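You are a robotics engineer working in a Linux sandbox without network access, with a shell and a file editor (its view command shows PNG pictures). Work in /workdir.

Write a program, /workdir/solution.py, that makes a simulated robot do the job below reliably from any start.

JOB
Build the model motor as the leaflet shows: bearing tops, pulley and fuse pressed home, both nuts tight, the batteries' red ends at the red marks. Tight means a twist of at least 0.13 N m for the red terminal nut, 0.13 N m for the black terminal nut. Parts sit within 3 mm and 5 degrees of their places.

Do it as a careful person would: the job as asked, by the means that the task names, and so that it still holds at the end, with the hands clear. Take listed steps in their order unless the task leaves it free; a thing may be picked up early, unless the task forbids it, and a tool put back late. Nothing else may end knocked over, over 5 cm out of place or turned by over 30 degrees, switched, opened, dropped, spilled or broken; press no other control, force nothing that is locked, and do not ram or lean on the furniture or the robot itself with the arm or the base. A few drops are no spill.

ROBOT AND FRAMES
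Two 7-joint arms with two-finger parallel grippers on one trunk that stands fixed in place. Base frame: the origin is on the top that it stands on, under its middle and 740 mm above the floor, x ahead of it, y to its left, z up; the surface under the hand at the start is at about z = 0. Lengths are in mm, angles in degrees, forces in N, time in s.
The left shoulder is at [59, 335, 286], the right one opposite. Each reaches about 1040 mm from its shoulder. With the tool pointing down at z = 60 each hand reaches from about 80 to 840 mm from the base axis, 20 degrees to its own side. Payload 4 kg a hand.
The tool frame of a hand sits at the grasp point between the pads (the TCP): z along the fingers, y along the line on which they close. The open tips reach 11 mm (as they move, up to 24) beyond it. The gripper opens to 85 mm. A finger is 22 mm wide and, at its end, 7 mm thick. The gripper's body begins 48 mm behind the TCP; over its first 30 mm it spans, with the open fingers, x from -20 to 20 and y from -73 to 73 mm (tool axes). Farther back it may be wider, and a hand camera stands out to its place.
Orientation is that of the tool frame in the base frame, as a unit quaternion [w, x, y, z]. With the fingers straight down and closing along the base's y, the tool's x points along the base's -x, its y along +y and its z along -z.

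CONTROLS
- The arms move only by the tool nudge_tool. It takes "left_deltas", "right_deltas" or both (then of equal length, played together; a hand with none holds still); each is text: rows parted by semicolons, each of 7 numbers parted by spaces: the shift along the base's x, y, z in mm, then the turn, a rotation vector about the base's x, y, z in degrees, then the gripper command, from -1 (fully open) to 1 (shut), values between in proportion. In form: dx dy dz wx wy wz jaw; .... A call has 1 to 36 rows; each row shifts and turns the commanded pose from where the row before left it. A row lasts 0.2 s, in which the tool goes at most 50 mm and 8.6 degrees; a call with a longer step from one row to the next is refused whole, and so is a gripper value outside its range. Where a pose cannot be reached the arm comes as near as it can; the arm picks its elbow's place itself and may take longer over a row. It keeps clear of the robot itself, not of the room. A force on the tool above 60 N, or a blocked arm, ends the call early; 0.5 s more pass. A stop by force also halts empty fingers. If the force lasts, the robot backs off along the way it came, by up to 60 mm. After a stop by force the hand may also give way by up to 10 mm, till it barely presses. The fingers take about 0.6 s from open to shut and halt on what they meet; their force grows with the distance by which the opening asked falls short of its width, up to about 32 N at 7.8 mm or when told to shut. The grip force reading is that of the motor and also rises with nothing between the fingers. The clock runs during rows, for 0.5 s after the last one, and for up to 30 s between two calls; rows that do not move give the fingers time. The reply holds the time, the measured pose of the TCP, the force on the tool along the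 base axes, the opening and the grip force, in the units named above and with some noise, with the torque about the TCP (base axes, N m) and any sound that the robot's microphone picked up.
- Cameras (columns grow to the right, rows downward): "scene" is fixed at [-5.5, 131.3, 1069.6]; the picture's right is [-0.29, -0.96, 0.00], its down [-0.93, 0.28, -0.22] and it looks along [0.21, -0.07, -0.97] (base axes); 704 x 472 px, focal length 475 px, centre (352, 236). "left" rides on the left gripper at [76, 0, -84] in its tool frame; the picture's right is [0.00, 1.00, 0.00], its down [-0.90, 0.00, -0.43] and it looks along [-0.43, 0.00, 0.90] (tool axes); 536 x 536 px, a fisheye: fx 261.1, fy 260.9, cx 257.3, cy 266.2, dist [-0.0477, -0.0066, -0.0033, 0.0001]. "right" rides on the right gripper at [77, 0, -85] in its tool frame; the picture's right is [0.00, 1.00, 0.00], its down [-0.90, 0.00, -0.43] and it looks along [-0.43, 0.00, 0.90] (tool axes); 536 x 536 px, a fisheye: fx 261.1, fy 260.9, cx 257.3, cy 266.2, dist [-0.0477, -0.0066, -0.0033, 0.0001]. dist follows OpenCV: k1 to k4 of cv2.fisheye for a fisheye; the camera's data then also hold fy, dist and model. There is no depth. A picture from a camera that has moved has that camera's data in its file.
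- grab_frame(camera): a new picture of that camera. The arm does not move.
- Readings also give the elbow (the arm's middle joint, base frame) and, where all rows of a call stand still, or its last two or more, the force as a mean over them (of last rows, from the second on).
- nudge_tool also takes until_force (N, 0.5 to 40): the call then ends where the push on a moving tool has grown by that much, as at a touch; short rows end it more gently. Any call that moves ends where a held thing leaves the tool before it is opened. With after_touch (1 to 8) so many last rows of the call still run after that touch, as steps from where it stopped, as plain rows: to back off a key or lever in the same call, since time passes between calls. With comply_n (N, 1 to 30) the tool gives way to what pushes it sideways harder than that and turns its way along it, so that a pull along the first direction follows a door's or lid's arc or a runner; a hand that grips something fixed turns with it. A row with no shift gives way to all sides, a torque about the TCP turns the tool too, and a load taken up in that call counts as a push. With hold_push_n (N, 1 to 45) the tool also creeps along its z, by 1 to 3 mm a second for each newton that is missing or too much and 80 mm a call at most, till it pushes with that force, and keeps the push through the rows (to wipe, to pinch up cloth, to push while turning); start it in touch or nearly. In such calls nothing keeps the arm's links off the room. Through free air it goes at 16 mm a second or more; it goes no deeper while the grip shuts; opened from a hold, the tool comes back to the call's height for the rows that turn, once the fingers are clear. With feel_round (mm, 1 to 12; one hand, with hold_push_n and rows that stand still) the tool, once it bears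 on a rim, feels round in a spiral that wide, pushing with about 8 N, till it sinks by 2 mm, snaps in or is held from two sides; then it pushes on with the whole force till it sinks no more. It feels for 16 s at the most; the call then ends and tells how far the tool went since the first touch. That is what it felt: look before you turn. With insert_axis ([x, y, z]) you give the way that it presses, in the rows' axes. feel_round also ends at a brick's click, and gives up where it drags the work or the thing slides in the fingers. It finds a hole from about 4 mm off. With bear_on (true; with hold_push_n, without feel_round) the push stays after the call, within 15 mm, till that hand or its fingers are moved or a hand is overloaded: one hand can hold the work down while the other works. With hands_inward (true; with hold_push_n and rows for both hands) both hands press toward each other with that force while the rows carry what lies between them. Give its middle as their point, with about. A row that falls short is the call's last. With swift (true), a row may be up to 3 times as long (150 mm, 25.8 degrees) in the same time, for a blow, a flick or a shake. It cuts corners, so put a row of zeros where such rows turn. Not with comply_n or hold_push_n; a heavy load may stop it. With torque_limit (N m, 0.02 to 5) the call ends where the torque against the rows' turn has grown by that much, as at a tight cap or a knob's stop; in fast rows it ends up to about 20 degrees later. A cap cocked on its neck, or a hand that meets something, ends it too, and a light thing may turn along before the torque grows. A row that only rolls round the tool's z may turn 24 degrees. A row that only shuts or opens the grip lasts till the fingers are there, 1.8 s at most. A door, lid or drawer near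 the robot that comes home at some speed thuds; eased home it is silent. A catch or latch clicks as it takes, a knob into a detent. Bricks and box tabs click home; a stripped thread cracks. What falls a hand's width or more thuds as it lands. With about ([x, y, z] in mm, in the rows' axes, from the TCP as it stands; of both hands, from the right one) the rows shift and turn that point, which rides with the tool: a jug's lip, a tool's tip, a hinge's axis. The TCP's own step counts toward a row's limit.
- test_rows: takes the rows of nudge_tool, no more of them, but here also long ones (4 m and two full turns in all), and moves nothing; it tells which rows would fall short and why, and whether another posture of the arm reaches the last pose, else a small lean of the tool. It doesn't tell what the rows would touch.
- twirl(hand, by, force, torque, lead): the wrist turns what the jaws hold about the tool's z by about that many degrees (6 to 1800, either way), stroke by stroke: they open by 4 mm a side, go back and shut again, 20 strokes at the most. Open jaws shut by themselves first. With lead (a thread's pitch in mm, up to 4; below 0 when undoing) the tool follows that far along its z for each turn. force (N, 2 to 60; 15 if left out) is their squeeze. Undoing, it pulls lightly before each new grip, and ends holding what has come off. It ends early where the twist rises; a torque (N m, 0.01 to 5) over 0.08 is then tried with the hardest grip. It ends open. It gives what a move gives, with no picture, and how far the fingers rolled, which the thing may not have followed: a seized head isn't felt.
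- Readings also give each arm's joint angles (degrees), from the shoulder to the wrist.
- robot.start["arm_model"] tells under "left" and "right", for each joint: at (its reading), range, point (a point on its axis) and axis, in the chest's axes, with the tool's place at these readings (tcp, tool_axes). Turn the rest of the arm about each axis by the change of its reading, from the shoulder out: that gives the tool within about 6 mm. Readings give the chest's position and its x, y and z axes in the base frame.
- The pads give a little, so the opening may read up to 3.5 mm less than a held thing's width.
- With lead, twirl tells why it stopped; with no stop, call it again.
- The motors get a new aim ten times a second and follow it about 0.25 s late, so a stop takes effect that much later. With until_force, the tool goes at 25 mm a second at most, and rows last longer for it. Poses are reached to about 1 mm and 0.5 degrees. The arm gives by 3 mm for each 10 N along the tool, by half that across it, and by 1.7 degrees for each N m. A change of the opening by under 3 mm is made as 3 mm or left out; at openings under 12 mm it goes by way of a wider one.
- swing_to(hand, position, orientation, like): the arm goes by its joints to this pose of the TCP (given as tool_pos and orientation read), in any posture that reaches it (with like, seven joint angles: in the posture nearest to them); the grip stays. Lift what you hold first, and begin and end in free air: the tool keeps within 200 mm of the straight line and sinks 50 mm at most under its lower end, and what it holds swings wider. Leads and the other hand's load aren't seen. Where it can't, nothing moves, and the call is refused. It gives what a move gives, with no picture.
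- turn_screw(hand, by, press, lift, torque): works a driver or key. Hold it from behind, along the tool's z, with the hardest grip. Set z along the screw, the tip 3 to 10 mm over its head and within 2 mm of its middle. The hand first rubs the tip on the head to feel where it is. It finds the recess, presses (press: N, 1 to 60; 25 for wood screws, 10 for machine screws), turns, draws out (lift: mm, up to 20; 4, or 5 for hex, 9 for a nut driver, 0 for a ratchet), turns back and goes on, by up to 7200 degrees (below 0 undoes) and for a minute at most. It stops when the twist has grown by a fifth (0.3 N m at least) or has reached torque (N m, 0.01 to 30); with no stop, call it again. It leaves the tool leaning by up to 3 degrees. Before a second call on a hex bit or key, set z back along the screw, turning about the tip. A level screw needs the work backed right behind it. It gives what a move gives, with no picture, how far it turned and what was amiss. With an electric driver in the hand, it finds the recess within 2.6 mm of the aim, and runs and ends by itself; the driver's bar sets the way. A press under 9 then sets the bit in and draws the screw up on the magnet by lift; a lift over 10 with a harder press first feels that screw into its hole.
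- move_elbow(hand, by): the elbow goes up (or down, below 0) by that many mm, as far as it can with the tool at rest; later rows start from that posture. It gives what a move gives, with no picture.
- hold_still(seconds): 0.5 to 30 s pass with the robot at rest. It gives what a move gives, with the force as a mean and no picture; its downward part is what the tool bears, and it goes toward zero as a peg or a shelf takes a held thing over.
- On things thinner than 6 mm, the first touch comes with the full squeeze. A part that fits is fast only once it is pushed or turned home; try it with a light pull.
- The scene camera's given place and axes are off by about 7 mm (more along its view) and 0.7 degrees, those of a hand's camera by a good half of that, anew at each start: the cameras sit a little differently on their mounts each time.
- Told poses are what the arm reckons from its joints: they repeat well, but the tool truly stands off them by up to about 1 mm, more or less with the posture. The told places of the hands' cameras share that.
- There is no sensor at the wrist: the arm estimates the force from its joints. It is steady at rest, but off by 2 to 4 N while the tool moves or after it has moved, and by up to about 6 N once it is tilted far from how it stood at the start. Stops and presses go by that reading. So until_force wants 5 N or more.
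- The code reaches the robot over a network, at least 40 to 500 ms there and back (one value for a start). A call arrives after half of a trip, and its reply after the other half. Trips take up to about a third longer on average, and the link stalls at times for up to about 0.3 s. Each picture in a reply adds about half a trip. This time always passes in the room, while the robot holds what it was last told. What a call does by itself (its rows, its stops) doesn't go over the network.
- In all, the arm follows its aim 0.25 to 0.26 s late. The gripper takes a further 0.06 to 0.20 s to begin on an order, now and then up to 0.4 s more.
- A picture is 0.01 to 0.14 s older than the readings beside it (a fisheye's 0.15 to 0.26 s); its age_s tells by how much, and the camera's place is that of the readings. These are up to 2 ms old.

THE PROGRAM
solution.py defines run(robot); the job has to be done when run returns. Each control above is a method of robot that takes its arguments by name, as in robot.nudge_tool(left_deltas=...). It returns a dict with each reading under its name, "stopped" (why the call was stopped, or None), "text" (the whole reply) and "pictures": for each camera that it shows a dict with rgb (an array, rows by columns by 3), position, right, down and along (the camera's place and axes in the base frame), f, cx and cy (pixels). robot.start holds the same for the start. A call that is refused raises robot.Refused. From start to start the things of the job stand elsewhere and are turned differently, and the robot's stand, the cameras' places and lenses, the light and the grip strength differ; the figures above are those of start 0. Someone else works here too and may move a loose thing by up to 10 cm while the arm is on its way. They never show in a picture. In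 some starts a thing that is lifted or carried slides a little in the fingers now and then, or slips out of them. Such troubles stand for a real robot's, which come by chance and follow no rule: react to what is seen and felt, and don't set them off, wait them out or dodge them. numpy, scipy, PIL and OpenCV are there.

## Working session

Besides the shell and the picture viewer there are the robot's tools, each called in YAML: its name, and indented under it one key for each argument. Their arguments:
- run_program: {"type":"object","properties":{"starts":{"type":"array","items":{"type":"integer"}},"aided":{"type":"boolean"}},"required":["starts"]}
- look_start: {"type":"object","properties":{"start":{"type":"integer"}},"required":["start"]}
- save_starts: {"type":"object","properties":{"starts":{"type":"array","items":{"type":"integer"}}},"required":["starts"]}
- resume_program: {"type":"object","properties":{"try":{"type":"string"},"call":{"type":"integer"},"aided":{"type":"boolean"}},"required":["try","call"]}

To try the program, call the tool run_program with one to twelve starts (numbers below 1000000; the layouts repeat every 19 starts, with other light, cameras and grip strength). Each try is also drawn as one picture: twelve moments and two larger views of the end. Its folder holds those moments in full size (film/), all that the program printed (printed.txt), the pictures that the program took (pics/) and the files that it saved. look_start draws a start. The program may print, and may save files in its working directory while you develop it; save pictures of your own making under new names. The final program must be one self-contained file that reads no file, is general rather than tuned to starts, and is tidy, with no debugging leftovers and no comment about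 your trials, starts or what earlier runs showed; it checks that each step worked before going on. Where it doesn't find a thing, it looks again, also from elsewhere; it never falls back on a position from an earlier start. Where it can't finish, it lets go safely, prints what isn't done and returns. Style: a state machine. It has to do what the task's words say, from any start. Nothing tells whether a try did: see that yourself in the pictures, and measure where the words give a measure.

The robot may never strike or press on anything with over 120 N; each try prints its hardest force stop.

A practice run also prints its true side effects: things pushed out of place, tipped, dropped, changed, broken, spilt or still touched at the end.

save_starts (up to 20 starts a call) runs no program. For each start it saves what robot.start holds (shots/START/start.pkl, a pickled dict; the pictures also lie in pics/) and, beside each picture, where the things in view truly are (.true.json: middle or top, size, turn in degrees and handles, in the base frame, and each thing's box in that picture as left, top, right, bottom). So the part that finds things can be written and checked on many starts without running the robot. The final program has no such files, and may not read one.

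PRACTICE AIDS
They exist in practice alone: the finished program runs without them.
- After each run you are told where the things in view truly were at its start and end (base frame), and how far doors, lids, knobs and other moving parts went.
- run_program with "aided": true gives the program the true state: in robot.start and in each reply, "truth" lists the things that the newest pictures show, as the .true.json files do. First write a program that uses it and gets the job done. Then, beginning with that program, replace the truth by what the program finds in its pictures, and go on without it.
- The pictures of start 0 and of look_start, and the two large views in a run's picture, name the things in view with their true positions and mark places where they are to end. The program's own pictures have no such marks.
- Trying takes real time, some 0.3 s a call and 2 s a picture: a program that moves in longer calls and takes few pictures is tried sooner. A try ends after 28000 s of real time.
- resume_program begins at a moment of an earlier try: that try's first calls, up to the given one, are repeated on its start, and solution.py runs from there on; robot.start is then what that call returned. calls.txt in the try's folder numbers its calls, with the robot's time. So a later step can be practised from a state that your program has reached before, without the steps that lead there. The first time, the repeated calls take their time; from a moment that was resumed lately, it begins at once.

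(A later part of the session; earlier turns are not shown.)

```bash
cd /workdir && cat src/g_arm.py src/h_room.py
```

```text
# ---------------------------------------------------------------------------
# The hands and arms
# ---------------------------------------------------------------------------

class Trouble(Exception):
    """A move or a check has failed; the state machine decides what to do about it."""


class Refusal(Trouble):
    """The robot would not make a move, and nothing has moved."""


class Overreach(Trouble):
    """The arm could not follow a move to its end."""


FULL_OPENING = 85.0
PAD_LENGTH, PAD_HALF_WIDTH = 37.5, 11.0
TOUCH, PRESS = 6.0, 28.0
TIGHT, PITCH = 0.19, 1.0
NOTHING = np.zeros((0, 3))

# Spheres (x, y, z, radius) that hold a hand and its wrist, in the tool frame.
HAND_SPHERES = np.array(
    [(0, s * y, z, r) for s in BOTH for y, z, r in ((18, 8, 22), (38, -30, 28), (48, -70, 28))]
    + [(0, 0, -80, 42), (-44, 0, -105, 28), (82, 0, -100, 32), (58, 20, -160, 36), (58, -20, -160, 36)]
    + [(0, 0, z, 48) for z in (-130, -175, -220, -265, -310)], float)


def fingertip(width):
    """How far the fingertips reach beyond the TCP at a given opening."""
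    return np.sqrt(55 ** 2 - ((width - 13) / 2) ** 2) - 30.9


@lru_cache(None)
def hand_boxes(width):
    """Low and high corners of the boxes that hold the half of a hand on the tool's +y side."""
    tip, y = fingertip(width), width / 2
    return np.array([
        [(-11, y, tip - PAD_LENGTH), (11, y + 7.5, tip)],
        [(-11, y, tip - 40), (11, y + 13, tip - 7)],
        [(-14, y, tip - 55), (14, y + 20, tip - 38)],
        [(-14.5, y, tip - 60), (14.5, y + 32, tip - 44)],
        [(-20, y, -50), (20, y / 2 + 51, tip - 56)],
        [(-21, 0, -97), (21, 75, -48)],
        [(-42, 0, -190), (42, 44, -94)],
        [(-61, 0, -130), (-30, 23, -78)],
        [(40, 0, -132), (108, 25, -73)],
        [(35, 0, -192), (92, 48, -122)]])


@lru_cache(None)
def hand_shape(width):
    """The part of a hand that its own camera sees."""
    return Shape([Box((a[0], b[0]), (s * a[1], s * b[1]), (a[2], b[2]), "hand")
                  for a, b in hand_boxes(width)[:6] for s in BOTH])


@lru_cache(None)
def hand_corners(width):
    half = np.vstack([corners(*box) for box in hand_boxes(width)])
    return np.vstack([half, half * (1, -1, 1)])


def hand_clearance(tool, width, points):
    """The least distance between the hand and any of the points."""
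    local = apply(inverse(tool), points)
    local[:, 1] = np.abs(local[:, 1])
    least = np.inf
    for low, high in hand_boxes(width):
        out = np.maximum(low - local, local - high)
        least = min(least, np.maximum(np.maximum(out[:, 0], out[:, 1]), out[:, 2]).min(initial=np.inf))
    return least


def finger_ends(width, back=0.0):
    """Points across both fingers, a distance back from their tips."""
    return np.array([(x, side * (width / 2 + y), fingertip(width) - back)
                     for x in (-9, 0, 9) for y in (1, 6) for side in BOTH])


def overlap(tool, width, points):
    """How far the pads reach over the faces of a part of that width, given by points on it."""
    x, y, z = apply(inverse(tool), points).T
    return fingertip(width) - z[(np.abs(x) < PAD_HALF_WIDTH) & (np.abs(y) > width / 2 - 1.5)].min(initial=np.inf)


def tool_pose(reply, name):
    w, *vector = reply[name + "_orientation"]
    return pose(reply[name + "_tool_pos"], Rotation.from_quat([*vector, w]).as_matrix())


class Arm:
    """One arm with its hand and camera: its latest readings and its plain moves."""

    def __init__(self, robot, name, sounds):
        start = robot.start
        chest = pose(start["chest position"], Rotation.from_matrix(np.array(start["chest axes"]).T).as_matrix())
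        self.robot, self.name, self.lens, self.sounds = robot, name, Lens(), sounds
        self.kinematics = Kinematics(start["arm_model"][name], chest)
        self.side = np.sign(self.kinematics.shoulder[1])
        self.mount = inverse(tool_pose(start, name)) @ camera_pose(start["pictures"][name])
        self.jaw = -1.0
        self.load, self.calibrated = NOTHING, False
        self.read(start)

    def read(self, reply):
        self.tool = tool_pose(reply, self.name)
        self.joints = np.array(reply[self.name + "_joint angles"], float)
        self.width = float(reply[self.name + "_gripper_width"])
        self.sounds += [sound.strip() for sound in str(reply.get("heard") or "").split(",") if sound]
        trace('read', reply)
        return reply

    def call(self, control, **arguments):
        try:
            return self.read(getattr(self.robot, control)(**arguments))
        except self.robot.Refused as refusal:
            raise Refusal(f"{control} was refused: {refusal}") from None

    def spheres(self, joints):
        """Centres, for each row of joint angles, and radii of spheres that hold the arm and hand."""
        tools, points, _ = self.kinematics.forward(joints)
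        hand = HAND_SPHERES[:, :3] @ tools[:, :3, :3].transpose(0, 2, 1) + tools[:, None, :3, 3]
        links = [points[:, a, None] + np.linspace(0.25, 1, 5)[:, None] * (points[:, b] - points[:, a])[:, None]
                 for a, b in ((5, 3), (3, 1))]
        return np.concatenate([hand, *links], 1), np.r_[HAND_SPHERES[:, 3], np.full(10, 55.0)]

    def lowest(self, tool):
        """Height of the lowest point of the hand and its load."""
        return apply(tool, np.vstack([hand_corners(30), self.load]))[:, 2].min()

    def nudge(self, steps, **options):
        """Play rows of six numbers each, with the grip as it is."""
        rows = "; ".join(" ".join(f"{v:.3f}" for v in (*step, self.jaw)) for step in steps)
        return self.call("nudge_tool", **{self.name + "_deltas": rows}, **options)

    def steps_to(self, goal, pace, start=None):
        start = self.tool if start is None else start
        distance, angle = gap(start, goal)
        count = int(min(max(distance / pace + 0.8, angle / 7 + 1), 34))
        return [np.r_[goal[:3, 3] - start[:3, 3], rotvec(goal[:3, :3] @ start[:3, :3].T)] / count] * count

    def slide(self, goal, pace=24.0):
        """Go straight to a pose through free air."""
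        reply = self.nudge(self.steps_to(goal, pace))
        if not reply["stopped"] and 1.5 < gap(self.tool, goal)[0] < 12:
            reply = self.nudge(self.steps_to(goal, pace))
        self.check_arrival(reply, goal)

    def check_arrival(self, reply, goal):
        distance, angle = gap(self.tool, goal)
        if reply["stopped"]:
            raise Trouble(f"the {self.name} arm was {reply['stopped']}")
        if distance > 6 or angle > 4:
            raise Overreach(f"the {self.name} arm fell {distance:.0f} mm short")

    def probe(self, goal, pace=1.2, force=TOUCH):
        """Go slowly toward a pose; tells whether something was touched on the way."""
        return self.nudge(self.steps_to(goal, pace), until_force=force)["stopped"] is not None

    def swing(self, goal, joints):
        x, y, z, w = Rotation.from_matrix(goal[:3, :3]).as_quat()
        reply = self.call("swing_to", hand=self.name, position=goal[:3, 3].tolist(),
                          orientation=[float(v) for v in (w, x, y, z)], like=joints.tolist())
        self.check_arrival(reply, goal)

    def open_to(self, width):
        jaw = float(np.clip(1 - 2 * width / FULL_OPENING, -1, 1))
        if jaw != self.jaw:
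            self.jaw = jaw
            self.nudge([np.zeros(6)])

    def twirl(self, angle):
        """Screw a nut down by an angle; tells how far the fingers rolled and whether it resisted."""
        reply = self.call("twirl", hand=self.name, by=angle, force=15, torque=TIGHT, lead=PITCH)
        trace('twirl', reply.get("fingers rolled"), reply["stopped"], self.tool[:3, 3], self.width)
        self.jaw = 1 - 2 * self.width / FULL_OPENING
        return abs(reply.get("fingers rolled", 0.0)), "torque asked" in str(reply["stopped"])

    def look(self):
        self.call("hold_still", seconds=0.5)
        picture = self.robot.grab_frame(camera=self.name)["pictures"][self.name]
        self.tool = camera_pose(picture) @ inverse(self.mount)
        return View(picture, self.lens, [(hand_shape(round(self.width)), self.tool, 1.0)])


# ---------------------------------------------------------------------------
# Finding postures and ways that keep clear of the room
# ---------------------------------------------------------------------------

SWIVELS = np.array([0, 20, -20, 40, -40, 65, -65])
TRAVEL_HEIGHT, OWN_SPACE = 115.0, 570.0
LEAFLET_HALF, LEAFLET_LEAN = 210.0, 24.0
MAST = np.array([(-0.2 * z, 0, z, 55 if z < 100 else 27) for z in range(20, 700, 45)], float)
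SIGHT = turn(EY, -12) @ EZ


class Room:
    """The large obstacles: the table, the leaflet, the camera mast and the arms themselves."""

    def __init__(self, arms):
        self.arms = arms
        self.leaflet, self.leaflet_half = pose((445, 0, 0), turn(EY, LEAFLET_LEAN)), 1000.0
        self.sides, self.back = [-OWN_SPACE, OWN_SPACE], 620.0
        pedestals = [(*arm.kinematics.shoulder[:2], z, 50) for arm in arms for z in range(0, 300, 35)]
        self.fixed = np.vstack([MAST, pedestals])
        self.unreached = {arm: np.zeros((0, 7)) for arm in arms}

    def measure(self, views):
        """Find the table's edges and the leaflet's foot in the pictures."""
        grid = Grid((80, -1000), (760, 1000), 4)
        table, weights = grid.mosaic(views, 0, lambda v: v.likeness("table"))
        plain = cv2.morphologyEx(((table > 0.6) & (weights > 1e-3)).astype(np.uint8), cv2.MORPH_OPEN, np.ones((3, 3)))
        ys, xs = grid.places[0, plain.sum(0) > 12, 1], grid.places[plain.sum(1) > 12, 0, 0]
        if len(xs) and len(ys):
            self.sides = [min(ys[0] + 15, -OWN_SPACE), max(ys[-1] - 15, OWN_SPACE)]
            self.back = max(xs[-1] - 15, self.back)
        paper = grid.mosaic(views, 0, lambda v: v.likeness("cream"))[0] - table
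        best, kernel = 0.6, Grid((-80, -260), (80, 260), grid.cell)
        for yaw in range(-12, 13):
            across, along, _ = np.moveaxis(kernel.points(0) @ turn(EZ, yaw), 2, 0)
            sheet = (across > 0) & (across < 20) & (np.abs(along) < LEAFLET_HALF)
            around = (np.abs(across) < 20) & (np.abs(along) < LEAFLET_HALF + 30) & ~sheet
            match = cv2.filter2D(paper, -1, sheet / sheet.sum() - around / around.sum())
            match[(grid.places[..., 0] < 400) | (grid.places[..., 0] > self.back - 60)] = 0
            if match.max() > best:
                best, foot = match.max(), grid.points(0).reshape(-1, 3)[match.argmax()]
                self.leaflet = pose(foot, turn(EZ, yaw) @ turn(EY, LEAFLET_LEAN))
                self.leaflet_half = LEAFLET_HALF + 15

    def leeway(self, points):
        """How far points are from the leaflet and the walls."""
        local = apply(inverse(self.leaflet), points)
        leaflet = np.maximum(-local[..., 0], np.abs(local[..., 1]) - self.leaflet_half)
        walls_apart = np.minimum(points[..., 1] - self.sides[0], self.sides[1] - points[..., 1])
        return np.minimum(np.minimum(leaflet, walls_apart), self.back - points[..., 0])

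    def other(self, arm):
        return self.arms[1 - self.arms.index(arm)]

    @lru_cache(None)
    def parked(self, arm):
        """Tool pose and joint angles of an arm that waits at its side."""
        out = OWN_SPACE - 100 - abs(arm.kinematics.shoulder[1])
        place = arm.kinematics.shoulder * (1, 1, 0) + (np.sqrt(300 ** 2 - out ** 2), out * arm.side, 330)
        tool = pose(place, downward(180))
        return tool, arm.kinematics.postures(tool, 0)[0]

    def clearance(self, arm, joints, other_joints=None):
        """For each row of joint angles, the least distance to the large obstacles."""
        other = self.other(arm)
        centres, radii = arm.spheres(joints)
        theirs, their_radii = other.spheres(self.parked(other)[1] if other_joints is None else other_joints)
        least = np.minimum((self.leeway(centres) - radii).min(1), (centres[:, 13:, 2] - radii[13:] - 40).min(1))
        for mine, balls in ((slice(None, -5), self.fixed), (slice(None), np.column_stack([theirs[0], their_radii]))):
            distances = cdist(centres[:, mine].reshape(-1, 3), balls[:, :3]) - balls[:, 3]
            least = np.minimum(least, (distances.min(1).reshape(len(centres), -1) - radii[mine]).min(1))
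        return least

    def strain(self, arm, joints, other_joints=None):
        """A cost for postures near a joint's limit or an obstacle, with a straight elbow or wrist, with
        the wrist bent back and aside, behind the mast, or like one to which no way was found; inf if unusable."""
        slack = arm.kinematics.slack(joints).min(1)
        clear = self.clearance(arm, joints, other_joints)
        cost = (2 * np.maximum(1 - slack / 15, 0) + np.maximum(1 - clear / 40, 0) * 2
                + np.maximum(1 - np.abs(joints[:, [1, 5]]).max(1) / 25, 0)
                + np.maximum(1 - np.abs(joints[:, 5]) / 15, 0) * 0.7 + np.maximum(1 - joints[:, 3] / 45, 0) * 4
                + (joints[:, 5] < 10) * np.maximum(np.abs(joints[:, 4]) - 50, 0) / 25
                + np.maximum(joints[:, 0] - 105, 0) / 10
                + 4 * (cdist(joints, self.unreached[arm], "chebyshev") < 30).sum(1))
        return np.where((slack > 3) & (clear > 6), cost, np.inf)

    def raised(self, arm, tool):
        return shifted(tool, EZ * max(TRAVEL_HEIGHT - arm.lowest(tool), 0))

    def postures(self, arm, tools, other_joints=None):
        """For each tool pose the best joint angles and their cost; the way up from it counts too."""
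        highs = np.repeat([self.raised(arm, tool) for tool in tools], len(SWIVELS), 0)
        swivels = np.tile(SWIVELS, len(tools))
        joints = arm.kinematics.postures(np.repeat(tools, len(SWIVELS), 0), swivels)
        cost = np.full(len(joints), np.inf)
        good = np.flatnonzero(np.isfinite(joints).all(1))
        if len(good):
            cost[good] = self.strain(arm, joints[good], other_joints) + np.abs(swivels[good]) / 90
            good = np.flatnonzero(np.isfinite(cost))
        if len(good):
            high, error = arm.kinematics.follow(joints[good], highs[good], 4)
            cost[good] += np.where(error < 1, 0.3 * self.strain(arm, high, other_joints), np.inf)
        best = cost.reshape(len(tools), -1).argmin(1) + np.arange(len(tools)) * len(SWIVELS)
        return joints[best], cost[best]

    def can_back(self, arm, joints, tool, distance):
        """Whether the arm, in about this posture, reaches a pose and one further back along the fingers."""
        joints, error = arm.kinematics.follow([joints, joints], [tool, backed(tool, distance)], 4)
        return error.max() < 1 and np.isfinite(self.strain(arm, joints)).all()

    def swing_is_clear(self, arm, start, end):
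        path = np.linspace(start, end, 25)
        tools = arm.kinematics.forward(path)[0]
        places = tools[:, :3, 3]
        clear = self.clearance(arm, path, self.other(arm).joints)
        at_ends = clear[[0, -1]].min()
        return (min(arm.lowest(tool) for tool in tools) > TRAVEL_HEIGHT - 15
                and clear.min() > min(18, at_ends - 0.3 * abs(at_ends) - 1)
                and places[:, 2].min() > places[[0, -1], 2].min() - 40
                and np.linalg.norm(places - np.linspace(places[0], places[-1], 25), axis=1).max() < 180)

    def ways(self, arm, start, end):
        """Chains of postures that lead from start to end, the shorter ones first."""
        yield [end]
        if start[5] < 0:
            for lift in (10, 25):
                yield [start + (0, -lift, 0, 0, 0, 22 - start[5], 0), end]
        tools = arm.kinematics.forward([start, end])[0]
        middle = arm.kinematics.forward((start + end) / 2)[0][0]
        places = [middle[:3, 3], tools[:, :3, 3].mean(0), *tools[:, :3, 3],
                  arm.kinematics.shoulder + (280, -60 * arm.side, -80)]
        for rise, place, rotation in itertools.product((40, 120, 220), places, (middle, tools[0], tools[1])):
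            via, cost = self.postures(arm, [pose(place + EZ * rise, rotation[:3, :3])], self.other(arm).joints)
            if np.isfinite(cost[0]):
                yield [via[0], end]
        chance, folded = np.random.default_rng(0), np.array([0, -1, 0, 1, 0, 0, 0])
        for spread in np.linspace(5, 40, 400):
            vias = np.linspace(start, end, 6)[[1, 4]] + spread * (chance.normal(size=(2, 7)) + folded)
            if (self.strain(arm, vias, self.other(arm).joints) < 1.5).all():
                yield [*vias, end]

    def swing(self, arm, joints):
        """Swing from where the arm is in free air to a posture in free air; failing that, from nearer home."""
        for _ in range(3):
            start = arm.joints
            clear = (way for way in self.ways(arm, start, joints)
                     if all(self.swing_is_clear(arm, a, b) for a, b in zip([arm.joints] + way, way)))
            for way in itertools.islice(clear, 5):
                with suppress(Refusal):
                    for via in way:
                        arm.swing(arm.kinematics.forward(via)[0][0], via)
                    return
            if np.abs(arm.joints - start).max() > 5 or not self.draw_back(arm):
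                break
        self.unreached[arm] = np.vstack([self.unreached[arm], joints])
        raise Refusal(f"there is no free way for the {arm.name} arm")

    def draw_back(self, arm):
        """Slide a raised hand a little way toward its parking place; tells whether there was room to."""
        way = self.parked(arm)[0][:3, 3] - arm.tool[:3, 3]
        tool = self.raised(arm, shifted(arm.tool, 60 * unit(way) + 20 * EZ))
        joints, error = arm.kinematics.follow(arm.joints, tool, 5)
        free = error[0] < 1 and np.isfinite(self.strain(arm, joints, self.other(arm).joints)[0])
        trace('draw back', free)
        if free:
            arm.slide(tool)
        return free

    def rise(self, arm):
        """Lift a hand to the travel height; where its joints give out, the tool is turned more upright."""
        for share in (0, 0.4, 1):
            with suppress(Overreach):
                if arm.lowest(arm.tool) < TRAVEL_HEIGHT - 2:
                    arm.slide(self.raised(arm, uprighted(arm.tool, share)))
                return
        raise Trouble(f"the {arm.name} hand cannot be lifted")

    def is_parked(self, arm):
        return gap(arm.tool, self.parked(arm)[0])[0] < 10

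    def park(self, arm):
        if not self.is_parked(arm):
            self.rise(arm)
            self.swing(arm, self.parked(arm)[1])

    def travel(self, arm, tool, joints, alone=True):
        """Up, across and down to a tool pose, with the other arm out of the way."""
        if alone:
            self.park(self.other(arm))
        self.rise(arm)
        self.swing(arm, arm.kinematics.follow(joints, self.raised(arm, tool), 5)[0][0])
        if arm.lowest(tool) < TRAVEL_HEIGHT - 2:
            arm.slide(tool)

    def viewpoints(self, arm, point, distance, rotations):
        """(cost, tool pose, joint angles) for each way to look at a point, the cheapest first."""
        tools = [pose(point - rotation @ (distance * SIGHT + arm.mount[:3, 3]), rotation) for rotation in rotations]
        joints, costs = self.postures(arm, tools)
        found = [(cost + np.abs(q - arm.joints).max() / 150 + slope(-tool[:3, :3] @ SIGHT) / 20, tool, q)
                 for cost, tool, q in zip(costs, tools, joints) if np.isfinite(cost)]
        return sorted(found, key=lambda entry: entry[0])
```

```bash
cd /workdir && cat src/k_job.py
```

```text
# ---------------------------------------------------------------------------
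# The job: a state machine whose states are methods that return the next state
# ---------------------------------------------------------------------------

SURVEYS = [
    [(340, 130), (130, 150), (320, 360), (340, -130), (130, -150), (320, -360), (330, -590), (150, -530)],
    [(430, 270), (230, 260), (160, 480), (400, 0), (430, -270), (220, -270), (230, -470), (430, -500)],
    [(520, 350), (330, 520), (60, 200), (150, 0), (60, -200), (520, -350), (250, -740), (500, -680)],
]
ATTEMPTS, LANDED, THIN = 10, 1.7, 8.0


class Job:
    def __init__(self, robot):
        self.sounds = []
        self.arms = [Arm(robot, name, self.sounds) for name in ("left", "right")]
        self.room = Room(self.arms)
        self.bench = Bench(self.room)
        self.fast, self.failures, self.hints = set(), Counter(), []
        self.step = self.part = self.plan = self.held = self.last_seen = self.spot = None
        self.sights, self.regrasps = [], Counter()

    def run(self, state):
        while state is not None:
            trace('state', self, state)
            try:
                state = state()
            except Trouble as trouble:
                name = self.step.name if self.step else "looking"
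                print(f"{name}: {trouble}")
                trace('TROUBLE', trouble)
                self.failures[name] += 1
                state = self.recover if self.failures[name] < ATTEMPTS else self.finish

    def is_done(self, step):
        return step.name in self.bench.built and (step.finish is None or step.name in self.fast)

    # Finding the kit

    def survey(self):
        """Map the table, find the base, and calibrate both hand cameras on it."""
        bench = self.bench
        bench.views = []
        for places in SURVEYS:
            bench.sweep(places)
            if bench.views:
                self.room.measure(bench.views)
                if bench.find_base(bench.views):
                    break
        else:
            raise Trouble("the base is not to be seen")
        for arm in sorted(self.arms, key=self.room.is_parked):
            bench.calibrate(arm)
        bench.sweep([p for p in SURVEYS[0] if all(np.hypot(*(v.eye[:2] - p)) > 110 for v in bench.views)])
        self.room.measure(bench.views)
        bench.seek()
        bench.map_ground()
        return self.take_stock

    def take_stock(self):
        """Make sure of every loose part, looking near the hints and then all over for missing ones."""
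        bench = self.bench
        places = [hint[:2] + by for hint in self.hints for by in ((0, 0), (-50, 50), (40, -60))]
        places += [place for survey in SURVEYS[1:] + SURVEYS[:1] for place in survey]
        for _ in range(50):
            trace('stock', [(p.kind.name, round(p.score, 2), np.round(p.middle)) for p in bench.loose if p.score < SURE], [k.name for k in bench.missing()])
            doubtful = [part for part in bench.loose if part.score < SURE]
            if doubtful:
                bench.examine(doubtful[0])
            elif bench.missing() and places:
                bench.sweep(places[:3], 220)
                places = places[3:]
            else:
                break
            bench.seek(on_base=self.step is not None)
        self.hints, bench.views = [], []
        return self.choose

    # Taking a part

    def choose(self):
        """Take the next step of the leaflet, and the loose part that suits it best."""
        if "pop" in self.sounds:
            self.fast -= {step.name for step in STEPS if step.finish != "tighten"}
        self.sounds.clear()
        self.step = next((step for step in STEPS if not self.is_done(step)), None)
        if self.step is None:
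            return self.inspect
        if self.step.name in self.bench.built:
            return getattr(self, self.step.finish)
        if self.bench.is_pinned(self.step):
            return self.finish
        parts = [part for part in self.bench.loose if part.kind is self.step.kind]
        if not parts:
            self.failures[self.step.name] += 1
            self.bench.decoys = [decoy for decoy in self.bench.decoys if decoy.misses >= 2]
            raise Trouble("the part has not been found")
        plans = [(plan_carry(part.kind, pick_station(self.bench, part), seat_station(self.bench, self.step, part),
                             self.arms), part) for part in parts]
        self.plan, self.part = min(plans, key=lambda p: (p[0].cost if p[0] else 99) + 3 * p[1].misses
                                   - 200 * self.bench.on_base(p[1].middle))
        return self.sight

    def sight(self):
        """Look at the part with the hand that is to take it, from another side than that hand will hover on.

        If no hand is chosen yet, look from three sides."""
        bench, part, plan, view = self.bench, self.part, self.plan, None
        if plan is not None:
            tool = backed(plan.pick.frame @ plan.grasp, HOVER)
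            ray, yaw = unit(part.middle - (tool @ plan.arm.mount)[:3, 3]), heading(tool[:3, 1]) - 90
            rotations = [downward(yaw + a, lean) for a in (0, 30, -30) for lean in (12, 0, 20, 30, -10)]
            view = bench.look_at(part.middle, 165, [plan.arm], [r for r in rotations if slope(r @ SIGHT, ray) > 15])
        self.sights = [view]
        if view is None:
            view = bench.look_at(part.middle, 165, rotations=[downward(yaw, 12) for yaw in range(0, 360, 30)])
            self.sights = bench.look_twice(part.middle, earlier=filter(None, [view]))
        self.refind()
        return self.prepare

    def refind(self):
        bench, part = self.bench, self.part
        floor, others = PLATE + 2 if bench.on_base(part.middle) else FLOOR, bench.blockers(part)
        found = identify(part.kind, self.sights, part.middle, floor, others, part.frame, part.trust)
        trace('refind', found and (round(found.score, 2), np.round(found.middle, 1), np.round(gap(part.kind.nearest(found.frame, part.frame), part.frame), 1), round(part.kind.foot(found.frame), 1)))
        if found is None or found.score < 0.4:
            bench.loose.remove(part)
            bench.decoys.append(part)
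            self.hints = [part.middle]
            raise Trouble("the part is not where it was")
        part.frame = part.kind.nearest(steady(part.kind, self.sights, found.frame, others), part.frame)
        trace('part', part)

    def prepare(self):
        """Plan the carry: straight to the seat, or first to a spot where the part can be taken better."""
        bench, part, step = self.bench, self.part, self.step
        source = pick_station(bench, part, bench.clutter(self.sights[0], part.middle))
        toll = 0.8 + self.regrasps[step.name]
        if toll > ATTEMPTS:
            raise Trouble("no grasp is good enough")
        self.plan, direct = plan_route(bench, part, source, seat_station(bench, step, part), toll)
        if self.plan is None:
            part.bumps = NOTHING
            raise Trouble("there is no way to take the part")
        self.spot = None if direct else self.plan.place
        trace('plan', self.plan.arm.name, round(self.plan.cost, 2), round(self.plan.width, 1), round(self.plan.pick.opening), [round(slope(-(s.frame @ self.plan.grasp)[:3, 2])) for s in (self.plan.pick, self.plan.place)], np.round(self.plan.grasp[:3, 3], 1), '' if direct else 'STAGE')
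        return self.approach

    def approach(self):
        """Hover over the part and measure it from there; plan again if it lies otherwise."""
        part, plan, arm = self.part, self.plan, self.plan.arm
        self.room.rise(arm)
        arm.open_to(FULL_OPENING if plan.pick.opening > 60 else 60)
        self.room.travel(arm, backed(plan.pick.frame @ plan.grasp, HOVER), plan.pick.joints)
        self.sights.append(arm.look())
        self.refind()
        distance, angle = gap(part.kind.nearest(part.frame, plan.pick.frame), plan.pick.frame)
        if max(distance / 3.5, angle / 8) < len(self.sights) / 2:
            return self.pick
        if len(self.sights) > 5:
            raise Trouble("the pictures do not agree on how the part lies")
        return self.prepare

    def pick(self):
        """Lower the fingers round the part and close them on it."""
        part, plan, arm = self.part, self.plan, self.plan.arm
        frame = part.kind.nearest(part.frame, plan.pick.frame)
        tool = frame @ plan.grasp
        arm.open_to(plan.pick.opening)
        arm.slide(backed(tool, 30))
        if arm.probe(tool, 3.0) or np.ptp(part.cloud[:, 2]) < THIN and arm.probe(shifted(tool, -9 * EZ), 0.8):
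            trace('touched', np.round(apply(inverse(tool), arm.tool[:3, 3]), 1), overlap(arm.tool, plan.width, part.cloud), arm.lowest(arm.tool))
            if min(overlap(arm.tool, plan.width, part.cloud), part.cloud[:, 2].max() - arm.lowest(arm.tool)) < 3.2:
                part.bumps = np.vstack([part.bumps, apply(arm.tool, finger_ends(plan.pick.opening))])
                arm.slide(backed(arm.tool, HOVER), 8)
                raise Trouble("a finger met something on its way down")
            arm.nudge([np.r_[EZ, 0, 0, 0]])
        arm.open_to(0)
        trace('closed', arm.width, plan.width, np.round(apply(inverse(tool), arm.tool[:3, 3]), 1))
        if not plan.width - 4 < arm.width < plan.width + 2:
            self.miss()
        self.held = self.measure_grasp(frame)
        self.bench.loose.remove(part)
        self.hints = [part.middle]
        arm.load = apply(self.held, corners(part.kind.shape.low, part.kind.shape.high))
        trace('inhand', self)
        arm.slide(shifted(arm.tool, 25 * EZ), 6)
        return self.carry if self.spot is None else self.set_down

    def measure_grasp(self, frame):
        """How a part that lay at a frame sits in the hand, from a picture taken before it is lifted."""
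        arm, kind = self.plan.arm, self.part.kind
        held, view = inverse(arm.tool) @ frame, arm.look()
        held[1, 3] = inverse(self.plan.grasp)[1, 3]
        found = max((fit(kind.shape, arm.tool @ held, [view], (1.2, 0.3, 0.1, 0.3, 0.3, 0.3), widths,
                         basis=arm.tool[:3, :3]) for widths in ((5, 3.5, 2.5, 1.5), (2.5, 2, 1.5))),
                    key=lambda f: f.support)
        trace('grasp', round(found.support, 2), np.round(apply(inverse(arm.tool) @ found.frame, kind.shape.middle) - apply(held, kind.shape.middle), 2))
        if found.support < 0.3 and not self.part.misses:
            self.miss()
        return inverse(arm.tool) @ found.frame if found.support > 0.45 else held

    def miss(self):
        """Let go after a grasp that failed; what is missed twice with empty fingers is no part."""
        part, arm = self.part, self.plan.arm
        part.misses += 1 if arm.width < 3 else 0.1
        if arm.width > self.plan.width + 2:
            part.bumps = np.vstack([part.bumps] + [apply(arm.tool, finger_ends(arm.width, back)) for back in (0, 3)])
        arm.open_to(self.plan.pick.opening)
        arm.slide(backed(arm.tool, HOVER), 8)
        if part.misses >= 2:
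            self.bench.loose.remove(part)
            self.bench.decoys.append(part)
        raise Trouble("the fingers did not close on the part")

    # Carrying it

    def holds(self):
        return self.held is not None and self.plan.arm.width > 2.5

    def check_hold(self, view, way=-EZ, most=13):
        """Make sure that the part is still held, and note how far it has slid that way in the fingers."""
        arm, kind = self.plan.arm, self.part.kind
        self.hints = [self.hints[0], (self.hints[0] + arm.tool[:3, 3]) / 2, arm.tool[:3, 3]]
        if not self.holds():
            raise Trouble("the part has slipped out of the fingers")
        before = arm.tool @ self.held
        slides = np.r_[0, 3:most + 1:2]
        fits = [fit(kind.shape, shifted(before, slide * way), [view], (0.3, 0.3, 1 if slide else 0.3, 0.3, 0.3, 0.3),
                    (2.5, 2, 1.5), self.bench.blockers()) for slide in slides]
        best = fits[np.argmax([f.support for f in fits] * (1 - 0.05 * np.sqrt(slides)))]
        slide = (apply(best.frame, kind.shape.middle) - apply(before, kind.shape.middle)) @ way
        trace('hold', ' '.join(f'{f.support:.2f}' for f in fits), round(slide, 1))
        if best.support > 0.42 and slide > 1.8:
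            self.held = inverse(arm.tool) @ shifted(before, slide * way)
            arm.load = apply(self.held, corners(kind.shape.low, kind.shape.high))
        trace('inhand', self)

    def seated(self):
        """The tool's pose with the held part in its seat."""
        goal, kind = self.bench.goal(self.step), self.step.kind
        if kind.round_axis is not None:
            goal = kind.spun(goal, (self.plan.arm.tool @ self.held)[:3, 1])
        return goal @ inverse(self.held)

    def observe(self):
        """Measure the held part and the base in one picture; tells whether the base is still there."""
        arm = self.plan.arm
        view = arm.look()
        self.check_hold(view)
        return self.bench.track_base([view], [(self.step.kind.shape, arm.tool @ self.held, 1.0)])

    def stand_at(self, station):
        """Where the hand, holding the part as it does, best stands at a station; None if nowhere."""
        arm, grasp = self.plan.arm, inverse(self.held)
        bearing = Bearing(grasp[:3, :3], self.plan.width, grasp[None, :3, 3], np.zeros(1))
        found = station.stands(bearing, [arm], np.inf).get(arm)
        return found and found[1][0]

    def carry(self):
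        """Take the part over its seat and line it up."""
        arm, step, plan = self.plan.arm, self.step, self.plan
        hover = shifted(plan.place.frame @ plan.grasp, -self.bench.way(step) * (step.depth + 7))
        self.room.travel(arm, self.room.raised(arm, hover), plan.place.joints)
        if not self.observe():
            self.bench.regain_base()
            raise Trouble("the base has been moved")
        arm.slide(shifted(self.seated(), -self.bench.way(step) * (step.depth + 8)), 12)
        return self.insert

    def set_down(self):
        """Stand the held part on a free spot, to take it again from there."""
        bench, part, arm = self.bench, self.part, self.plan.arm
        stations = (table_station(bench, part, lying(part.kind, rest, spot), floor) for floor in (0.5, -20)
                    for rest in [part.frame[:3, :3]] + part.kind.stands for spot in bench.free_spots(part, 6))
        stand, self.spot = self.spot or next(filter(None, map(self.stand_at, stations)), None), None
        if stand is None:
            raise Trouble("there is no free spot to set the part down")
        self.regrasps[self.step.name] += 1
        self.room.travel(arm, self.room.raised(arm, stand.frame @ inverse(self.held)), stand.joints)
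        self.check_hold(arm.look())
        tool = stand.frame @ inverse(self.held)
        arm.slide(shifted(tool, 22 * EZ))
        arm.probe(shifted(tool, -4 * EZ))
        part.frame = arm.tool @ self.held
        trace('set', part.kind.foot(part.frame))
        bench.loose.append(Part(part.kind, shifted(part.frame, -part.kind.foot(part.frame) * EZ), trust=1.15))
        self.let_go(stand.opening)
        return self.choose

    def let_go(self, opening):
        arm = self.plan.arm
        arm.open_to(opening)
        arm.load, self.held, self.hints = NOTHING, None, []
        with suppress(Trouble):
            arm.slide(backed(arm.tool, 25), 6)

    # Putting it in place

    def insert(self):
        """Slide the part in, feeling for the opening if it lands on the rim."""
        arm, step, way = self.plan.arm, self.step, self.bench.way(self.step)
        if not self.observe():
            raise Trouble("the base is not to be seen")
        arm.slide(shifted(self.seated(), -way * (step.depth + 3)), 2)
        trace('lined', np.round(arm.tool[:3, 3] - self.seated()[:3, 3] + way * (step.depth + 3), 2))
        self.sounds.clear()
        methods = {PULLEY: self.thread_on, RED_NUT: self.start_nut, BLACK_NUT: self.start_nut, FUSE: self.plug_in}
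        if not methods.get(step.kind, self.lower_in)(arm, way):
            arm.slide(shifted(arm.tool, -way * (step.depth + 8)), 3)
            raise Trouble("the part would not go in")
        if "snap" in self.sounds:
            self.fast.add(step.name)
        self.last_seen = arm.tool @ self.held
        self.bench.built[step.name] = step.seat
        self.let_go(max(self.plan.place.opening, arm.width))
        return self.verify

    def shortfall(self, expected):
        """How far the held part is from its seat; if that is not as expected, it may have slid."""
        arm, way = self.plan.arm, self.bench.way(self.step)
        excess = (self.seated() - arm.tool)[:3, 3] @ way - expected
        if not -3 < excess < LANDED or not self.holds():
            self.check_hold(arm.look(), -EZ * np.sign(excess), abs(excess) + 1)
        trace('short', round((self.seated() - arm.tool)[:3, 3] @ way, 1), 'of', self.step.depth, np.round((arm.tool - self.seated())[:2, 3], 2))
        return (self.seated() - arm.tool)[:3, 3] @ way

    def lower_in(self, arm, way):
        step = self.step
        arm.probe(shifted(self.seated(), way * (-step.drop or 3)), 1.5)
        short = self.shortfall(step.drop)
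        for spiral, enough in ((2.5, step.drop + LANDED), (4, max(step.depth - 3.5, step.drop + LANDED))):
            if short > enough and "snap" not in self.sounds:
                arm.nudge([np.zeros(6)] * 3, hold_push_n=PRESS if step.finish else 8, feel_round=spiral,
                          insert_axis=way.tolist())
                short = self.shortfall(step.drop)
        if "snap" in self.sounds:
            return True
        if not -4 < short < max(min(step.depth - 3, 7), step.drop + LANDED):
            return False
        if step.finish == "press":
            arm.probe(shifted(arm.tool, 24 * way), force=PRESS)
        return True

    def thread_on(self, arm, way):
        """Slide the pulley over the shaft's end with a push too light to move the base."""
        step, bend = self.step, np.zeros(3)
        across = np.array([np.cross(way, EZ), EZ])
        for offset in ((0, 0), (0, 0), (0, 1), (0, -1), (1, 0), (-1, 0), (0, 2), (0, -2), (1.5, 1.5), (-1.5, 1.5),
                       (1.5, -1.5), (-1.5, -1.5)):
            line = shifted(self.seated(), bend + offset @ across)
            arm.slide(shifted(line, -way * (step.depth + 3)), 2)
            arm.probe(shifted(line, -way * step.drop))
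            miss = arm.tool[:3, 3] - line[:3, 3]
            trace('short', round(-miss @ way, 1), 'of', step.depth, offset, np.round(across @ miss, 2))
            if -miss @ way < 5.5:
                return True
            if self.shortfall(0) < step.depth - 2.5:
                bend += offset @ across + miss - way * (miss @ way)
        return False

    def plug_in(self, arm, way):
        """Feel for the fuse's slot with light touches, and push only where the blades sink below its rim."""
        step, rim = self.step, self.step.depth - 0.5
        offsets = [(0, y) for y in (0, 1.3, -1.3, 2.4, -2.4, 0.5, -0.6, 3.5, -3.5)]
        for offset in offsets + [(x, y) for y in (0.5, -0.8, 1.8, -2) for x in (1.4, -1.4)]:
            line = shifted(self.seated(), self.bench.base.frame[:3, :2] @ offset)
            arm.slide(shifted(line, -way * (step.depth + 3)), 2)
            arm.probe(shifted(line, -way * 1.5), 1.5)
            short = self.shortfall(step.depth)
            trace('plug', offset, np.round((arm.tool[:3, 3] - self.seated()[:3, 3]) @ self.bench.base.frame[:3, :3], 2))
            if short < rim - 1 or "snap" in self.sounds:
                arm.probe(shifted(arm.tool, 24 * way), force=PRESS)
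                return "snap" in self.sounds or abs(self.shortfall(0)) < LANDED
            rim = max(rim, min(short, step.depth + 1))
            arm.slide(shifted(arm.tool, -way * 3), 2)
        return False

    def start_nut(self, arm, way):
        """Stand the nut on its stud and give it its first turn; one that finds no thread is upside down."""
        arm.probe(shifted(self.seated(), way))
        short = self.shortfall(self.step.depth)
        if short < 1:
            middle = pose(self.part.kind.shape.middle)
            flip = middle @ pose(rotation=ON_HEAD) @ inverse(middle)
            self.held, self.part.frame = self.held @ flip, self.part.frame @ flip
        if not 1 <= short < self.step.depth + 6:
            return False
        arm.twirl(360)
        return True

    def verify(self):
        """See from two sides, and in doubt from two more, that the step's part is in its seat."""
        bench, step = self.bench, self.step
        part, views = bench.placed(step), []
        top = np.array([*part.middle[:2], part.cloud[:, 2].max()])
        for _ in range(2):
            views = bench.look_twice(top, 160, views, bench.blockers(step)[1:] if top[2] < 50 else None)
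            if not bench.track_base(views):
                bench.regain_base()
            seated, found = bench.check(step, views, self.last_seen, self.is_done(step))
            if seated:
                return self.choose
        self.unbuild()
        if is_borne_out(found):
            bench.loose.append(Part(step.kind, found.frame, SURE))
        raise Trouble("the part is not in its seat")

    def unbuild(self):
        """Count the step's part as missing, and likely to lie near its seat."""
        self.hints = [self.bench.placed(self.step).middle]
        del self.bench.built[self.step.name]
        self.fast.discard(self.step.name)

    # Making it fast

    def bring_hand(self, stances, width):
        """Bring the handiest hand over the best of some tool poses, given in the base's frame."""
        bench, options = self.bench, []
        tools = [bench.base.frame @ stance for stance in stances]
        obstacles = bench.obstacles(tools[0][:3, 3], 230, self.step)
        clear = [min(hand_clearance(shifted(tool, z * EZ), width, obstacles) for z in (0, 15)) for tool in tools]
        for arm in self.arms:
            options += [(cost + self.room.is_parked(arm) / 2 - min(room, 6) / 3, arm, stance, joints)
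                        for stance, room, joints, cost in zip(stances, clear, *self.room.postures(arm, tools))
                        if room > 0.5 and np.isfinite(cost)]
        if not options:
            raise Trouble("no hand can get at the part")
        _, arm, stance, joints = min(options, key=lambda option: option[0])
        self.room.rise(arm)
        arm.open_to(max(width, 60))
        self.room.travel(arm, self.room.raised(arm, bench.base.frame @ stance), joints)
        if not bench.track_base([arm.look()]):
            bench.regain_base()
            raise Trouble("the base has been moved")
        arm.open_to(width)
        self.last_seen = bench.goal(self.step)
        return arm, bench.base.frame @ stance

    def press(self):
        """Press the part home with the tips of the shut fingers."""
        step = self.step
        place = [*self.bench.built[step.name][:2, 3], step.seat[2, 3] + step.kind.shape.high[2] + fingertip(0)]
        arm, tool = self.bring_hand([pose(place, downward(yaw)) for yaw in range(0, 360, 30)], 0)
        arm.slide(shifted(tool, 10 * EZ), 12)
        pressed = arm.probe(shifted(tool, -18 * EZ), force=PRESS)
        trace('pressed', pressed, arm.tool[2, 3] - tool[2, 3])
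        arm.slide(shifted(tool, 25 * EZ), 8)
        if not pressed:
            self.unbuild()
            raise Trouble("the fingertips met nothing")
        self.fast.add(step.name)
        return self.verify

    def pinch(self):
        """Squeeze the pulley home against the end of the commutator, so that the posts bear no load."""
        x, y, _ = apply(self.bench.built["armature"], (46.2 + HUB_SPAN / 2, 0, 0))
        stances = [pose((x, y + side * (PAD_HALF_WIDTH + 5.3), AXIS_Z - 7 + fingertip(HUB_SPAN)), downward(yaw))
                   for side in BOTH for yaw in (90, 270)]
        arm, tool = self.bring_hand(stances, HUB_SPAN + 14)
        outward = unit(np.cross(self.bench.way(self.step), EZ))
        outward *= np.sign(outward @ (tool[:3, 3] - self.last_seen[:3, 3]))
        for aside in (0, 0.8, 1.6):
            arm.slide(shifted(tool, 28 * EZ + aside * outward), 12)
            arm.probe(shifted(tool, aside * outward), 2.0)
            trace('pinch', aside, arm.tool[2, 3] - tool[2, 3], (arm.tool[:3, 3] - tool[:3, 3]) @ outward)
            if arm.tool[2, 3] < tool[2, 3] + 3:
                arm.open_to(HUB_SPAN - 9)
                break
        span = arm.width
        trace('span', span)
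        arm.open_to(HUB_SPAN + 14)
        arm.slide(shifted(arm.tool, 35 * EZ), 8)
        if "snap" not in self.sounds and abs(span - HUB_SPAN) > 0.8:
            self.failures[self.step.name] += 1
        else:
            self.fast.add(self.step.name)
        if self.failures[self.step.name] >= ATTEMPTS:
            raise Trouble("the pulley would not go home")
        return self.verify

    def tighten(self):
        """Run the nut down till it resists, and again to prove that it turns no further."""
        step = self.step
        place = [*step.seat[:2, 3], step.seat[2, 3] + 4.5 + fingertip(18)]
        arm, tool = self.bring_hand([pose(place, downward(yaw)) for yaw in range(0, 360, 30)], 28)
        arm.slide(shifted(tool, 22 * EZ), 12)
        arm.probe(tool, 2.0)
        for _ in range(6 if arm.tool[2, 3] < tool[2, 3] + 4 else 0):
            rolled, resisted = arm.twirl(1800)
            if resisted and rolled < 20:
                self.fast.add(step.name)
                break
        arm.slide(shifted(arm.tool, 30 * EZ), 8)
        if step.name not in self.fast:
            self.failures[step.name] += 2
        if self.failures[step.name] >= ATTEMPTS:
            raise Trouble("the nut would not come tight")
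        return self.verify

    # Troubles and the end

    def recover(self):
        """Lift the hands clear; go on with a part that is still held, else take stock again."""
        if self.held is not None and not self.holds():
            self.plan.arm.load, self.held = NOTHING, None
            self.regrasps.clear()
        for arm in self.arms:
            self.room.rise(arm)
        if not all(arm.calibrated for arm in self.arms):
            return self.survey
        if self.held is None:
            return self.take_stock
        return self.set_down

    def inspect(self):
        """Look the whole motor over; any step that is found amiss is taken up again."""
        bench, views = self.bench, []
        for _ in range(4):
            views += filter(None, [bench.look_at(bench.base.middle, 200, rotations=ALL_ROUND, unlike=views)])
        if not views or not bench.track_base(views):
            bench.regain_base()
            raise Trouble("the base has been moved")
        for step in STEPS:
            self.step, self.last_seen = step, bench.placed(step).frame
            if not bench.check(step, views, self.last_seen, True)[0]:
                self.verify()
        return self.finish

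    def finish(self):
        """Let go of anything still held, take the hands away, and say what is not done."""
        with suppress(Trouble):
            if self.holds():
                self.set_down()
        for arm in self.arms:
            with suppress(Trouble):
                if len(arm.load):
                    arm.probe(shifted(arm.tool, -EZ * (arm.lowest(arm.tool) + 3)), 8)
                    self.let_go(min(self.plan.width + 10, FULL_OPENING))
            with suppress(Trouble):
                self.room.park(arm)
        undone = [step.name for step in STEPS if not self.is_done(step)]
        print("Not done: " + ", ".join(undone) if undone else "The motor is built.")


def run(robot):
    job = Job(robot)
    job.run(job.survey)
```

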